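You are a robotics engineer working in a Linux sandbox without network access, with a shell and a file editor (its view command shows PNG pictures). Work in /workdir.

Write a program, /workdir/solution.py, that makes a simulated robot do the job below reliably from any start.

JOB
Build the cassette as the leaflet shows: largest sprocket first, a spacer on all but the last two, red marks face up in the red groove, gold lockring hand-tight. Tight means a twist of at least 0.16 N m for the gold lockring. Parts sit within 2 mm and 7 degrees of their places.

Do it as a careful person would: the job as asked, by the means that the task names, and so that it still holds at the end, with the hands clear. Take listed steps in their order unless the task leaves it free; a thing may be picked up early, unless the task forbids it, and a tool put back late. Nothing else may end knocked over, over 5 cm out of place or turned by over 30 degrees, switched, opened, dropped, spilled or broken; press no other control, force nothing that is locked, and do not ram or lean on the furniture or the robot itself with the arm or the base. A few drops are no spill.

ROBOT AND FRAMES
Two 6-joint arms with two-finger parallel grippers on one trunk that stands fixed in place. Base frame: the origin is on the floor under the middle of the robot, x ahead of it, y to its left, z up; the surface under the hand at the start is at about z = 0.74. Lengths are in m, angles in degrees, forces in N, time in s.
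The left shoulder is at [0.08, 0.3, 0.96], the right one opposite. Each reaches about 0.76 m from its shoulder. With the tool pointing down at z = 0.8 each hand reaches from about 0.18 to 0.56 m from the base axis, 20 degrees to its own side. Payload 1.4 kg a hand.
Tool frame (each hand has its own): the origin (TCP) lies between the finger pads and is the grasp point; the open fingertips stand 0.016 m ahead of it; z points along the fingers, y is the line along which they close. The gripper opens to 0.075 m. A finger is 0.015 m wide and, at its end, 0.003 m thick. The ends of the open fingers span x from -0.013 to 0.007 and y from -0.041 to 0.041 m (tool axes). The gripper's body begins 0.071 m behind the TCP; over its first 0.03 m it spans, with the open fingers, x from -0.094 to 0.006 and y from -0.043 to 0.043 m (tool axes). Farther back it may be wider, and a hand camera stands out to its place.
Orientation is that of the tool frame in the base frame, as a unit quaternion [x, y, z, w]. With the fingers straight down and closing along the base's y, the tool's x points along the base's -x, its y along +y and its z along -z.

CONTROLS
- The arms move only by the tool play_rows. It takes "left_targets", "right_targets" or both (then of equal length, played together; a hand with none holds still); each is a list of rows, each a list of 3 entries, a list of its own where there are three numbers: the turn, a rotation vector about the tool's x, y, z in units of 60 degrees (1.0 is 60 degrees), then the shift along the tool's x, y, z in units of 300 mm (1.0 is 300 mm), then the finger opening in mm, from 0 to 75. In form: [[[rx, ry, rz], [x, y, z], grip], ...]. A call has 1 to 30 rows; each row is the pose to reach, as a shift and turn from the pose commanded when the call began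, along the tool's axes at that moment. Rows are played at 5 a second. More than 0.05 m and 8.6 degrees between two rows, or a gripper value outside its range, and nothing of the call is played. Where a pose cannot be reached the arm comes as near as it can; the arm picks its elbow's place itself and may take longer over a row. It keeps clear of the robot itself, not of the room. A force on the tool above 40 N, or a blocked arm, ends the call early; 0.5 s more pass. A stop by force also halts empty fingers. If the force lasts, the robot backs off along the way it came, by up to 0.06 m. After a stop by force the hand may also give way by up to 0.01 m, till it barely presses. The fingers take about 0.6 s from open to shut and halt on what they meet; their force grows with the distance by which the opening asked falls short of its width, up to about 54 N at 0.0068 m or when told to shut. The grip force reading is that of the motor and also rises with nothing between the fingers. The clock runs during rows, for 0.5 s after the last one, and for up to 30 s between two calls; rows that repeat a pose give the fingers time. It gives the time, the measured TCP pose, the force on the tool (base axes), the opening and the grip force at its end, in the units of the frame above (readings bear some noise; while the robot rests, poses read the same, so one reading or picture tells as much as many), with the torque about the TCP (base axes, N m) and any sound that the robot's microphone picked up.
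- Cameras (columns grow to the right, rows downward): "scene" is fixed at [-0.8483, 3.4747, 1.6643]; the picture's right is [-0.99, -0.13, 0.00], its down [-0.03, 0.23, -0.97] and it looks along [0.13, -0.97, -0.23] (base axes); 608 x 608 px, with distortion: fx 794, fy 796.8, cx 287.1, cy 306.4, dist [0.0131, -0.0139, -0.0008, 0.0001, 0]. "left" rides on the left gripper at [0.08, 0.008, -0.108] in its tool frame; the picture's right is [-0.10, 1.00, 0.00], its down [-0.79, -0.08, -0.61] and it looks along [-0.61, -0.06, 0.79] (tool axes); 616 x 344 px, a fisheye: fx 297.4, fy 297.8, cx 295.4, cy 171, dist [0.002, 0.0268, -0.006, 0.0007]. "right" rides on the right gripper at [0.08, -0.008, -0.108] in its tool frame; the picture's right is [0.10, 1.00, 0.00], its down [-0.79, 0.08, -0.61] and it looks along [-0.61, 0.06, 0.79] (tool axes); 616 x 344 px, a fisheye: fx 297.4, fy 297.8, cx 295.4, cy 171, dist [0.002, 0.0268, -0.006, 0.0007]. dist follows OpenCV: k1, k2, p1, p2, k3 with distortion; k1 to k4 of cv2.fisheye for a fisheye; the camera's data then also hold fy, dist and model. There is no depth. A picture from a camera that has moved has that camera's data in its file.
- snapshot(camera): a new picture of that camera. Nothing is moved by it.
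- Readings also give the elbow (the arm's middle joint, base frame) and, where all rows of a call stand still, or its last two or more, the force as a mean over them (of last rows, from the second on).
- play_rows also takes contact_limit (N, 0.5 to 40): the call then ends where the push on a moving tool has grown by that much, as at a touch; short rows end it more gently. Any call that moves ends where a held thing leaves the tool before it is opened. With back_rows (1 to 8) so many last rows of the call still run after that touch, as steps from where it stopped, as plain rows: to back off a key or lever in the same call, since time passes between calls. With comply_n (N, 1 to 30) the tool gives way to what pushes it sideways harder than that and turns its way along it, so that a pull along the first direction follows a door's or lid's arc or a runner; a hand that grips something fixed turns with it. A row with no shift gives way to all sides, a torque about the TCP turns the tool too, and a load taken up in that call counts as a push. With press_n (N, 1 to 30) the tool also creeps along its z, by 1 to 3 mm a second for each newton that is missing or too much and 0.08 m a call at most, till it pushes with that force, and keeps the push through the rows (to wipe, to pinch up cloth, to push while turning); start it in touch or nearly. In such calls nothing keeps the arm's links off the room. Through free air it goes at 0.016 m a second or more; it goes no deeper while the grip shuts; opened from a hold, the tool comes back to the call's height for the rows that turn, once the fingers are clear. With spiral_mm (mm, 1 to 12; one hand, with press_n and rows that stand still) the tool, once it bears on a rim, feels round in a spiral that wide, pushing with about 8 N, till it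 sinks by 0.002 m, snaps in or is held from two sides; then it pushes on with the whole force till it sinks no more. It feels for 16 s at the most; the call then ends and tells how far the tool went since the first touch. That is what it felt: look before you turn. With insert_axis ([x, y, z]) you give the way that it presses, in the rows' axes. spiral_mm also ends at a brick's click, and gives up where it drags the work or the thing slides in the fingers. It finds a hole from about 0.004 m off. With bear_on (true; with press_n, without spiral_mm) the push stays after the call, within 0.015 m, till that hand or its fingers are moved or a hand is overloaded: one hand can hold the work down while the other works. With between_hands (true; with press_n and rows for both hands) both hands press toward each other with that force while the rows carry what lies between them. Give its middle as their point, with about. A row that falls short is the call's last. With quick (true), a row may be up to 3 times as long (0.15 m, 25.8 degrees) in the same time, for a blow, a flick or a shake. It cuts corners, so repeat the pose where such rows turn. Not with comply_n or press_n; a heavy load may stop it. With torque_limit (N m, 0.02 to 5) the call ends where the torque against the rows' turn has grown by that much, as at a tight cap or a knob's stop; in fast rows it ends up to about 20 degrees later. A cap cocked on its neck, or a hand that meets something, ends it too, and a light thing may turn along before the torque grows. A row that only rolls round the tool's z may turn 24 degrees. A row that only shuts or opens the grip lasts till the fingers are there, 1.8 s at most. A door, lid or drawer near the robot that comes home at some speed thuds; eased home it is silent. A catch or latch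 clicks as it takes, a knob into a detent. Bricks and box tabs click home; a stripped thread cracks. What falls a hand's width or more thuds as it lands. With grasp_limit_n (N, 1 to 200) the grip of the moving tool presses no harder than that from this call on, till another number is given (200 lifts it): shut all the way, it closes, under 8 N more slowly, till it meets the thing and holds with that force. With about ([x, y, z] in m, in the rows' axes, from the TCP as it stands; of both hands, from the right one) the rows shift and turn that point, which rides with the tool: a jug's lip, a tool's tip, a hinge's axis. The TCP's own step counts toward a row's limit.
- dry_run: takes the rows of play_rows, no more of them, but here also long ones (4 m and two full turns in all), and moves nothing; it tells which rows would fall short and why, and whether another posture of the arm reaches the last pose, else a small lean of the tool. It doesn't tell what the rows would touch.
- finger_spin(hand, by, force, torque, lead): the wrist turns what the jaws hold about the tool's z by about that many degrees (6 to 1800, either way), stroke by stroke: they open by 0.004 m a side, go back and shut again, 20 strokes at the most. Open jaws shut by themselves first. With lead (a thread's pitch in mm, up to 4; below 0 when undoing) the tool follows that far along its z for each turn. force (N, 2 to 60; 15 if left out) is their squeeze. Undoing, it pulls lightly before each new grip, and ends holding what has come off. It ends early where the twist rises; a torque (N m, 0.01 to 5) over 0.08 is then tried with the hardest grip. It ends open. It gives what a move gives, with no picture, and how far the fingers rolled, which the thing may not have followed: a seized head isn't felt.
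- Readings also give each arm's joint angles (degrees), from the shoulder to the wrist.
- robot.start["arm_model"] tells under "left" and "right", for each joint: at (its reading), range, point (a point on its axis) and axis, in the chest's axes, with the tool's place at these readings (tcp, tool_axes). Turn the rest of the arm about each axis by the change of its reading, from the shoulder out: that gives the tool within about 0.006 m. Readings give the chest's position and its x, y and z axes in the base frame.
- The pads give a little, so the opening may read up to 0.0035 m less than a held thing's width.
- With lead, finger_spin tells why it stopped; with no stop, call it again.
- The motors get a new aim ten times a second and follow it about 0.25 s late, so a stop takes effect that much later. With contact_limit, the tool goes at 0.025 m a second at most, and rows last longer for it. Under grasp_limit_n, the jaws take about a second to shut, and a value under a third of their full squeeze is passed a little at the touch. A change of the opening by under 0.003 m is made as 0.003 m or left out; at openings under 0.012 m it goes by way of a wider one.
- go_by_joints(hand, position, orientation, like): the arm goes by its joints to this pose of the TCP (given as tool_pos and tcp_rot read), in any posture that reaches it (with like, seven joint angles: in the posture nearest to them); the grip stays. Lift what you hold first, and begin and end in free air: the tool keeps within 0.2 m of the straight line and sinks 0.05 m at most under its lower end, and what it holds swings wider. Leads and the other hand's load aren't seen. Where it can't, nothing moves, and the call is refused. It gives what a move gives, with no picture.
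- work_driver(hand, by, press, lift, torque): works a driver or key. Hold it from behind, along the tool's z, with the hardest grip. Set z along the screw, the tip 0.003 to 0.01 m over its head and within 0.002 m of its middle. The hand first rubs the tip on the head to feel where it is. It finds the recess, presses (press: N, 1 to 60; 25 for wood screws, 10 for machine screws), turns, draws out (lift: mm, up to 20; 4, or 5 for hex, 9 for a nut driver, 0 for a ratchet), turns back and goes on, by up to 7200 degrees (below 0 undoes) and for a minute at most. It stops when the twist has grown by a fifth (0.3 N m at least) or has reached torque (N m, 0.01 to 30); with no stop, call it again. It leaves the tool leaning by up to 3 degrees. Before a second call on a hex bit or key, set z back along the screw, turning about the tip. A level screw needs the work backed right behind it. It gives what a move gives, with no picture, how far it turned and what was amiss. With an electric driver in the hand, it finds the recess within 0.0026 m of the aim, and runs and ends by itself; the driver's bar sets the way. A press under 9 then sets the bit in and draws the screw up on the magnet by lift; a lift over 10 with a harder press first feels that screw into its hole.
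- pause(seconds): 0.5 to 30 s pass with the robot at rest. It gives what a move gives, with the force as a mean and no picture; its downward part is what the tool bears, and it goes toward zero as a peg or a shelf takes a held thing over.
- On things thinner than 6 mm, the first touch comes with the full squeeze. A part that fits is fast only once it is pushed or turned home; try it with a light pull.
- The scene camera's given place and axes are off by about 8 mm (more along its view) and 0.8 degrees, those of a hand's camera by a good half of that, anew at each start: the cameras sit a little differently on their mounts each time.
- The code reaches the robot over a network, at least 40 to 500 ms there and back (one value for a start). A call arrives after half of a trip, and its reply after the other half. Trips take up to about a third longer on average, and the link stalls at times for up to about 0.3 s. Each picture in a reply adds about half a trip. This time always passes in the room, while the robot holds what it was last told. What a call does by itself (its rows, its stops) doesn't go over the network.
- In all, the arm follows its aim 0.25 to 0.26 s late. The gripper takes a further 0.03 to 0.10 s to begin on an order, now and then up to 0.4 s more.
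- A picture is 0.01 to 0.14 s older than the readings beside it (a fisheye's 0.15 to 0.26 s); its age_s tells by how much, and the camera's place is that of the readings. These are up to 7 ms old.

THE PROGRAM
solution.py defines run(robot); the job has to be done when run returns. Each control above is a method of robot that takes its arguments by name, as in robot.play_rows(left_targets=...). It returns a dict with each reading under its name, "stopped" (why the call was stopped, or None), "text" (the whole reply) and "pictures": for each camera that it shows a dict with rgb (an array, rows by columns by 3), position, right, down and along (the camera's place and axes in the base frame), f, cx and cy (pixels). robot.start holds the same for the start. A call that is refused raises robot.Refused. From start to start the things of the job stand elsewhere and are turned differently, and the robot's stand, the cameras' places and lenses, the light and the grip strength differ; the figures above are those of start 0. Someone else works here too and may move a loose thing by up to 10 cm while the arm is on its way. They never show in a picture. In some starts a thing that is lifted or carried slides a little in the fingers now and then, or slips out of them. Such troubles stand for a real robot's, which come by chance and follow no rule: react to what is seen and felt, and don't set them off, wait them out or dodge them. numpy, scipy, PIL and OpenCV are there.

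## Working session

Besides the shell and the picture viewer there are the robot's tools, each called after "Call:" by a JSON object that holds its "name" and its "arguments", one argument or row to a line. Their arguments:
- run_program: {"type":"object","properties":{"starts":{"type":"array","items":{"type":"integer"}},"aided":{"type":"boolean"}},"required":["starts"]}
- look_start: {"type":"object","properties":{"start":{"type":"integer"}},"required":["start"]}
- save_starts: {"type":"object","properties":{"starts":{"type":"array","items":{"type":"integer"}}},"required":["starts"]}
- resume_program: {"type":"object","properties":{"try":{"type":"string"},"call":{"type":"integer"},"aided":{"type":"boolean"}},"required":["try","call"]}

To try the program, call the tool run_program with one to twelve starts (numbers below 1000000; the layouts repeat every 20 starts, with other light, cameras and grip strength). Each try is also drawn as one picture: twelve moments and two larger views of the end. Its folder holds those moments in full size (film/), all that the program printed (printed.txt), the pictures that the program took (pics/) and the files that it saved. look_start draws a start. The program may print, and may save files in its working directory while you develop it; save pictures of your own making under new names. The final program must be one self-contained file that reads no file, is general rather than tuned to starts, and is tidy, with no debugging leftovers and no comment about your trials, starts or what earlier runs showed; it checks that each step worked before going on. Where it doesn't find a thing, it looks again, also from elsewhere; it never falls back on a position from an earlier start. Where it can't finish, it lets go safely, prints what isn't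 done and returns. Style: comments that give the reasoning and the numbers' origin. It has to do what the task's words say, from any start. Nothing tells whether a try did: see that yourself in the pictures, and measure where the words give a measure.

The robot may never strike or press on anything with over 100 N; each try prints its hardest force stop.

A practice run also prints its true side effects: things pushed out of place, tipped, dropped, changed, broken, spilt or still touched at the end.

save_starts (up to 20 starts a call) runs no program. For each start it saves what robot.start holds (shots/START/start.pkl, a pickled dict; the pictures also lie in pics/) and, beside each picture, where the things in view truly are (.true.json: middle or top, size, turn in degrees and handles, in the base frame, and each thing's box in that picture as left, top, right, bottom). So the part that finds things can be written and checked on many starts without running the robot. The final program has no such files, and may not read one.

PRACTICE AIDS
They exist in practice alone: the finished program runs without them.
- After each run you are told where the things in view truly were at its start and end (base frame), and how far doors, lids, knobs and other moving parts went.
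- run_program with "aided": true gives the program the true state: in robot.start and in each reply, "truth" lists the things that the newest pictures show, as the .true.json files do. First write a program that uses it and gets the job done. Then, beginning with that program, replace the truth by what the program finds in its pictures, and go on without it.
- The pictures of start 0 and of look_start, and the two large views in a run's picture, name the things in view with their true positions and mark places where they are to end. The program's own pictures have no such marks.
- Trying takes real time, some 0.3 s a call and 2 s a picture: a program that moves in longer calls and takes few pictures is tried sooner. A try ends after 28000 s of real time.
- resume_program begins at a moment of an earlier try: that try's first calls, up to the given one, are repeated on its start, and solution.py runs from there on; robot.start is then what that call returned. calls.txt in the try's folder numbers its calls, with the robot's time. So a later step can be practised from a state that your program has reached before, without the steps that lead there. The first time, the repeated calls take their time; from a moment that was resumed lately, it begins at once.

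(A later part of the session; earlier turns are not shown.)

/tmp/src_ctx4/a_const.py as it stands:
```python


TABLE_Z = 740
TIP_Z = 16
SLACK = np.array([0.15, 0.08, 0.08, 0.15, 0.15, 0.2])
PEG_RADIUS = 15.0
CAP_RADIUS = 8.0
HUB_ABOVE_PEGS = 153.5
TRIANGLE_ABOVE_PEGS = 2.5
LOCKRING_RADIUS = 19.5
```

```bash
cd /workdir; wc -l src/*.py; cat src/build.sh; ls dev
```

```text
    74 src/a_base.py
    27 src/a_const.py
    12 src/a_dev.py
   257 src/b_arm.py
   122 src/c_pic.py
   182 src/d_fit.py
    60 src/e_shapes.py
   191 src/f_room.py
   255 src/g_survey.py
   146 src/h_parts.py
   200 src/i_bench.py
   177 src/j_picks.py
   275 src/k_hub.py
   317 src/l_rescue.py
   179 src/m_main.py
  2474 total
#!/bin/bash
cd /workdir/src; cat [a-z]_*.py > /workdir/dev/sol.py
__pycache__
cal1.py
calls.py
cuts.py
dbg.py
design.py
ed.py
fake.py
fake2.py
fake3.py
fake4.py
fake5.py
fing.py
fit0.py
fits.py
held.py
hook.py
inject.py
kin.py
lay.py
lg.sh
lib0.py
loc0.py
loc1.py
map0.py
map1.py
map2.py
montage.py
near.py
old9
probe2.py
rec.py
replay.py
see.py
sol.py
sol_batch.py
sol_drops.py
sol_full.py
sol_rec.py
stiff.py
t_common.py
touch.py
vis.py
```

```bash
cd /workdir; cat src/a_base.py src/a_const.py src/a_dev.py src/b_arm.py
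```

```text
from collections import namedtuple
from contextlib import suppress
from functools import partial

import cv2
import numpy as np
from scipy.optimize import least_squares
from scipy.spatial.transform import Rotation

# ---------------------------------------------------------------------------
# Poses: 4 x 4 matrices, lengths in mm, angles in degrees
# ---------------------------------------------------------------------------

UP = np.array([0.0, 0.0, 1.0])


class Trouble(Exception):
    """A step did not work; the text says what was seen or felt."""


def unit(vector):
    vector = np.asarray(vector, float)
    return vector / np.linalg.norm(vector, axis=-1, keepdims=True)


def pose(place=(0, 0, 0), turn=(0, 0, 0)):
    """Pose from a place and a rotation vector."""
    result = np.eye(4)
    result[:3, :3] = cv2.Rodrigues(np.radians(np.asarray(turn, float)))[0]
    result[:3, 3] = place
    return result


def frame(place, z_axis, x_hint):
    """Pose with the given z axis and its x axis as near to the hint as can be."""
    z_axis = unit(z_axis)
    x_axis = unit(x_hint - z_axis * (z_axis @ x_hint))
    result = pose(place)
    result[:3, :3] = np.c_[x_axis, np.cross(z_axis, x_axis), z_axis]
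    return result


def placed(where, points):
    return np.asarray(points, float) @ where[:3, :3].T + where[:3, 3]


def moved(where, shift=(0, 0, 0), turn=(0, 0, 0), about=None):
    """The pose turned about a point (its own origin if none) and shifted, in base axes."""
    about = where[:3, 3] if about is None else np.asarray(about, float)
    return pose(about + shift, turn) @ pose(-about) @ where


def difference(goal, now):
    """Shift and rotation vector, in base axes, that take `now` to `goal`."""
    turn = Rotation.from_matrix(goal[:3, :3] @ now[:3, :3].T).as_rotvec(degrees=True)
    return np.r_[goal[:3, 3] - now[:3, 3], turn]


def level(azimuth):
    """Level unit vector(s) at an azimuth."""
    angle = np.radians(azimuth)
    return np.stack([np.cos(angle), np.sin(angle), 0 * angle], -1)


def azimuth(vector):
    return np.degrees(np.arctan2(vector[1], vector[0]))


def wrapped(angle, period=360):
    return (angle + period / 2) % period - period / 2


norm = np.linalg.norm
inverse = np.linalg.inv


# ---------------------------------------------------------------------------
# Sizes (mm). The robot's are given; the kit's are measured in close-up pictures.
# ---------------------------------------------------------------------------

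TABLE_Z = 740
TIP_Z = 16                          # the fingertips, ahead of the TCP
PAD_CORNER = (6.5, 0, TIP_Z)        # the pads' corner on the camera's side
OPEN = 75
RELEASE = 16                        # how much wider the fingers go to let go

# The order on the leaflet: these sprockets stand in racks, the smallest lies on a peg.
RACKED, SMALLEST, SPACERS = (32, 28, 24, 21, 18, 16, 14), 12, 6
SPROCKET_THICKNESS, SMALLEST_THICKNESS, TOOTH_TIP = 1.8, 5.0, 2.5
TAB_RADIUS, NOTCH_RADIUS = 16.2, 17.45
MARK_RADIUS, SMALLEST_MARK_RADIUS = 20.7, 18.4
SPACER_RADIUS, SPACER_BORE, SPACER_THICKNESS = 21.0, 17.6, 3.0
LOCKRING_RADIUS, LOCKRING_BORE, LOCKRING_HEIGHT = 19.3, 11.0, 12.0
FLANGE, COLLAR_RADIUS, THREAD_PITCH = 5.0, 14.3, 1.06
PEG_RADIUS, PEG_HEIGHT, RACK_THICKNESS = 15.0, 13.5, 13.0
CAP_RADIUS, BODY_LENGTH = 7.7, 35.0                 # the axle's cap is flush with the splined body
HUB_ABOVE_PEGS, TRIANGLE_ABOVE_PEGS, LOCKRING_ABOVE_PEGS = 153.5, 2.5, 4.5
LEAFLET_FOOT, LEAFLET_LEAN = (115, 0, -174), 29     # from the top of the hub; degrees

# N m. The job asks for 0.16, and the joints' friction may show as up to 0.2 more.
STROKE_TORQUE, TIGHTENING_TORQUE = 0.3, 0.4
DEV = {}  #D
def say(*a): DEV['r'].say(*a) if DEV else None  #D
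def note(p, outline, where): DEV['r'].note('fit', outline=outline, where=where, pic=p.n) if DEV else None  #D
def truth(name):  #D
    T = getattr(DEV.get('r'), '__dict__', {}).get('truth', {}); hub = T.get('hub stand')  #D
    S = sorted([t for k, t in T.items() if hub and t.get('centre', [0, 0, 0])[2] > .875 and 'leaf' not in k], key=lambda t: t['centre'][2])  #D
    return [(t['name'][:12], np.round(1000 * np.array(t['centre']) - [1000 * hub['centre'][0], 1000 * hub['centre'][1], 919]).tolist(), t.get('yaw'), t.get('tilt')) for t in S[-1:]]  #D
def lies(part):  #D
    W = {32: 'thirty-two', 28: 'twenty-eight', 24: 'twenty-four', 21: 'twenty-one', 18: 'eighteen', 16: 'sixteen', 14: 'fourteen', 12: 'twelve'}  #D
    t = getattr(DEV.get('r'), '__dict__', {}).get('truth', {}).get(W[part.teeth] + '-tooth sprocket' if part.teeth else 'gold ' + part.name)  #D
    return t and ('TRUE', np.round(1000 * np.array(t['centre'])).tolist(), t.get('yaw'), t.get('tilt'))  #D
def state(bench, part, tag=None): DEV['freeze']((bench, part), tag or f"t{DEV['r'].n}") if DEV else None  #D


# ---------------------------------------------------------------------------
# One arm: its model, and motion that makes up for the joints' friction
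# ---------------------------------------------------------------------------

# play_rows allows 50 mm and 8.6 degrees a row, and 30 rows a call.
ROW_MM, ROW_DEGREES, ROWS = 40, 6.5, 30
STIFFNESS = np.array([1.4, 1.4, 1.45, 0.25, 0.18, 0.17])       # N m a degree; torque readings over the joints' lag
HAND_CENTRE = (-35, 0, -90)     # about where the hand's weight acts, tool axes


class Arm:
    """Joint angles are always in terms of the readings; `true` poses are where
    the hand really is, going by the errors that the survey has measured."""

    def __init__(self, robot, side):
        self.robot, self.side = robot, side
        self.outward = 1 if side == "left" else -1
        model = robot.start["arm_model"][side]
        limits = np.array(model["range"], float)
        self.real = limits[:, 1] > limits[:, 0]          # the list holds one dummy joint
        self.low, self.high = limits[self.real].T
        # The elbow is straight at 14 degrees; short of that the hand can still be steered.
        self.low[2] = 19
        chest = 1000 * np.array(robot.start["chest position"])
        self.rest = np.array(model["at"], float)[self.real]
        self.points = 1000 * np.array(model["point"])[self.real] + chest
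        self.axes = unit(np.array(model["axis"])[self.real])
        self.cross = np.cross(np.eye(3), self.axes[:, None])
        tool_axes = np.array(model["tool_axes"])
        self.rest_tool = frame(1000 * np.array(model["tcp"]) + chest, tool_axes[2], tool_axes[0])
        self.grip = OPEN                # the opening that is asked for
        self.read(robot.start)
        self.given_mount = inverse(self.tool(self.joints)) @ camera_pose(robot.start["pictures"][side])
        self.finger_mount = self.given_mount.copy()
        self.forget_errors()
        self.command = self.joints.copy()
        self.command_known, self.stopped = False, None

    # --- model

    def forget_errors(self):
        self.offset = np.zeros(6)       # true less read joint angles
        self.play = np.zeros(6)         # slack that the hand's weight takes up
        self.focal = 1.0                # true over given focal length
        self.mount = self.finger_mount  # the camera's pose in tool axes

    def links(self, joints):
        """How each link has moved from the model's posture; takes stacks of postures."""
        angle = np.radians(joints - self.rest)[..., None, None]
        turns = np.eye(3) + np.sin(angle) * self.cross + (1 - np.cos(angle)) * self.cross @ self.cross
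        links = np.zeros(turns.shape[:-2] + (4, 4))
        links[..., :3, :3], links[..., 3, 3] = turns, 1
        links[..., :3, 3] = self.points - (turns @ self.points[:, :, None])[..., 0]
        for i in range(1, 6):
            links[..., i, :, :] = links[..., i - 1, :, :] @ links[..., i, :, :]
        return links

    def tool(self, joints):
        return self.links(joints)[..., 5, :, :] @ self.rest_tool

    def hinges(self, joints):
        """Points on the joints' axes, the axes, and the tool's pose."""
        links = self.links(joints)
        turns = links[..., :3, :3]
        points = (turns @ self.points[:, :, None])[..., 0] + links[..., :3, 3]
        return points, (turns @ self.axes[:, :, None])[..., 0], links[..., 5, :, :] @ self.rest_tool

    def jacobian(self, joints):
        points, axes, tool = self.hinges(joints)
        return np.vstack([np.radians(np.cross(axes, tool[:3, 3] - points)).T, axes.T]), tool

    def weight_side(self, joints):
        """For each joint, -1 to 1: the side of its slack on which the hand's weight lays it."""
        points, axes, tool = self.hinges(joints)
        centre = tool[..., None, :3, :3] @ np.array(HAND_CENTRE, float) + tool[..., None, :3, 3]
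        lever = (np.cross(centre - points, -UP) * axes).sum(-1)
        return np.tanh(lever / 5)

    def errors(self, joints):
        return self.offset + self.play * self.weight_side(joints)

    def true(self, joints=None):
        joints = self.joints if joints is None else joints
        return self.tool(joints + self.errors(joints))

    def solve(self, goal, seed=None, margin=1.5, within=0.05):
        """Joint readings that truly put the tool at the goal, or within so many mm of it; None if there are none."""
        joints = np.array(self.joints if seed is None else seed, float)
        low, high = self.low + margin, self.high - margin
        weights = np.array([1, 1, 1, 3, 3, 3.0])          # a degree counts as 3 mm
        for _ in range(60):
            jacobian, tool = self.jacobian(joints + self.errors(joints))
            miss = difference(goal, tool) * weights
            if norm(miss) < 0.01:
                break
            jacobian *= weights[:, None]
            # A joint that is pushed against its stop is left out.
            pull = jacobian.T @ miss
            jacobian[:, (joints <= low) & (pull < 0) | (joints >= high) & (pull > 0)] = 0
            step = np.linalg.solve(jacobian.T @ jacobian + 1e-3 * norm(miss) * np.eye(6), jacobian.T @ miss)
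            before, joints = joints, np.clip(joints + step * min(1, 20 / max(abs(step).max(), 1)), low, high)
            if norm(joints - before) < 1e-3:
                break
        return joints if norm(miss) < within else None

    def from_stops(self, joints):
        """How many degrees the nearest joint is from the end of its range."""
        return np.minimum(joints - self.low, self.high - joints).min()

    # --- readings

    def read(self, reply):
        """Take in a reply. The joints read to 0.1 degrees, a millimetre at the
        hand, so they are refined with the tool's place, which reads to 0.1 mm."""
        side = self.side
        rough = np.array(reply[side + "_joint angles"], float)[self.real]
        jacobian, tool = self.jacobian(rough)
        miss = 1000 * np.array(reply[side + "_tool_pos"]) - tool[:3, 3]
        shifts = jacobian[:3]
        self.joints = rough + shifts.T @ np.linalg.solve(shifts @ shifts.T + 2 * np.eye(3), miss)
        self.opening = 1000 * reply[side + "_opening"]
        self.squeeze = reply[side + "_finger_force"]
        self.force = np.array(reply[side + "_contact_force"], float)
        self.torque = np.array(reply[side + "_ft_torque"], float)

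    def holds(self):
        """Whether something keeps the fingers apart. The thinnest part reads 0.9 mm."""
        return self.opening > self.grip + 0.6 and self.squeeze > 8

    # --- motion

    def synchronise(self):
        """Rows count from the commanded pose, which can't be read. At the start
        and after a stop, an absolute move to where the hand stands fixes it."""
        tool = self.tool(self.joints)
        like = np.zeros(len(self.real))
        like[self.real] = self.joints
        self.command, self.command_known = self.joints.copy(), True
        try:
            self.read(self.robot.go_by_joints(
                hand=self.side, position=(tool[:3, 3] / 1000).tolist(),
                orientation=Rotation.from_matrix(tool[:3, :3]).as_quat().tolist(), like=like.tolist()))
        except self.robot.Refused:
            # Close to the other arm it is refused. The measured pose has to do till the next call.
            self.command_known = False

    def play_commands(self, commands, **options):
        """Play joint commands, one to a row. Tells whether all were played."""
        for first in range(0, len(commands), ROWS):
            batch = commands[first:first + ROWS]
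            steps = inverse(self.tool(self.command)) @ self.tool(np.array(batch))
            turns = Rotation.from_matrix(steps[:, :3, :3]).as_rotvec(degrees=True)
            rows = [[(turn / 60).tolist(), (step[:3, 3] / 300).tolist(), float(self.grip)]
                    for turn, step in zip(turns, steps)]
            try:
                reply = self.robot.play_rows(**{self.side + "_targets": rows}, **options)
            except self.robot.Refused as refusal:
                raise Trouble(f"the robot refused a move: {refusal}") from refusal
            self.read(reply)
            self.command, self.stopped = batch[-1], reply["stopped"]
            if reply["stopped"] or "out of reach" in reply["text"]:
                self.command, self.command_known = self.joints.copy(), False
                return False
        return True

    def follow(self, path, speed=ROW_MM, rest=2, **options):
        """Command the postures in turn, at `speed` mm a row, then rest for some rows."""
        if not self.command_known:
            self.synchronise()
        commands, here = [], self.command
        for posture in path:
            change = posture - here
            tools = self.tool(here + np.linspace(0, 1, 21)[:, None] * change)
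            shift = norm(np.diff(tools[:, :3, 3], axis=0), axis=1).max()
            turn = Rotation.from_matrix(tools[1:, :3, :3] @ inverse(tools[:-1, :3, :3])).magnitude().max()
            count = int(20 * max(shift / speed, np.degrees(turn) / ROW_DEGREES * ROW_MM / max(speed, 10))) + 1
            commands += [here + change * k / count for k in range(1, count + 1)]
            here = posture
        return self.play_commands(commands + commands[-1:] * rest, **options)

    def line(self, goals):
        """Postures along straight lines through true poses; None if they leave the arm's reach."""
        start, path = self.true(self.command), [self.command]
        for goal in goals:
            way = difference(goal, start)
            count = int(max(norm(way[:3]) / 8, norm(way[3:]) / 4)) + 1
            for k in range(1, count + 1):
                path.append(self.solve(moved(start, way[:3] * k / count, way[3:] * k / count), path[-1], margin=0.7, within=8))
                if path[-1] is None:
                    return None
            start = goal
        return path[1:]

    def try_slide(self, *goals, speed=8, **options):
        """Command the hand along straight lines through true poses. Tells whether it went unstopped."""
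        path = self.line(goals)
        if path is None:
            raise Trouble(f"the {self.side} hand can't reach {goals[-1][:3, 3].round()}")
        return self.follow(path, speed, **options)

    def slide(self, *goals, **options):
        if not self.try_slide(*goals, **options):
            raise Trouble(f"the {self.side} hand was stopped: {self.stopped or 'out of reach'}")

    def lag(self):
        return difference(self.true(self.command), self.true())

    def led(self, goal, lag=None):
        """The command for a goal, if the hand trails it as it trails its command now."""
        lag = self.lag() if lag is None else lag
        return moved(goal, lag[:3], lag[3:])

    def pushing(self, goal, force):
        """The joint command with which the soft joints hold the hand at the goal while it exerts a force."""
        joints = self.solve(goal)
        if joints is None:
            raise Trouble(f"the {self.side} hand can't reach {goal[:3, 3].round()}")
        torques = np.degrees(force @ self.jacobian(joints + self.errors(joints))[0][:3]) / 1000
        return np.clip(joints + torques / STIFFNESS, self.low + 0.7, self.high - 0.7)

    def lower_to(self, goal, within, back=UP):
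        """Come down on a true pose from the side `back`, in free air, to within so many mm.

        The joints stick and slip, so a small nudge either does nothing or jumps.
        Coming down anew with a corrected aim ends more alike each time."""
        self.slide(self.led(goal), speed=5)
        for _ in range(4):
            if norm(difference(goal, self.true())[:3]) < within:
                break
            # In free air the hand hangs below its command, or at most 4 mm above it.
            if self.lag()[2] < -9:
                raise Trouble(f"the {self.side} hand came down on something")
            aim = self.led(goal)
            self.slide(moved(aim, 12 * back), aim, speed=4)

    def land(self, goal, back):
        """Come down from the side `back` till the fingertips bear lightly on what is at the goal."""
        self.lower_to(moved(goal, 8 * back), 1.8, back)
        aim = self.led(moved(goal, -4 * back))
        self.slide(aim, speed=3)
        for _ in range(2):
            # Pressed down, the tips of a dipping hand slide ahead; the next aim allows for that.
            miss = difference(goal, self.true())[:3]
            rise = miss @ back
            if norm(miss - rise * back) < 2.5:
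                break
            aim = moved(aim, miss - (rise + min(rise, 0) / 2) * back)
            self.slide(moved(aim, 14 * back), aim, speed=4)

        self.grip = opening
        self.follow([self.command], rest=5)

    def look(self):
        return Picture(self, self.robot.snapshot(camera=self.side)["pictures"][self.side])
```

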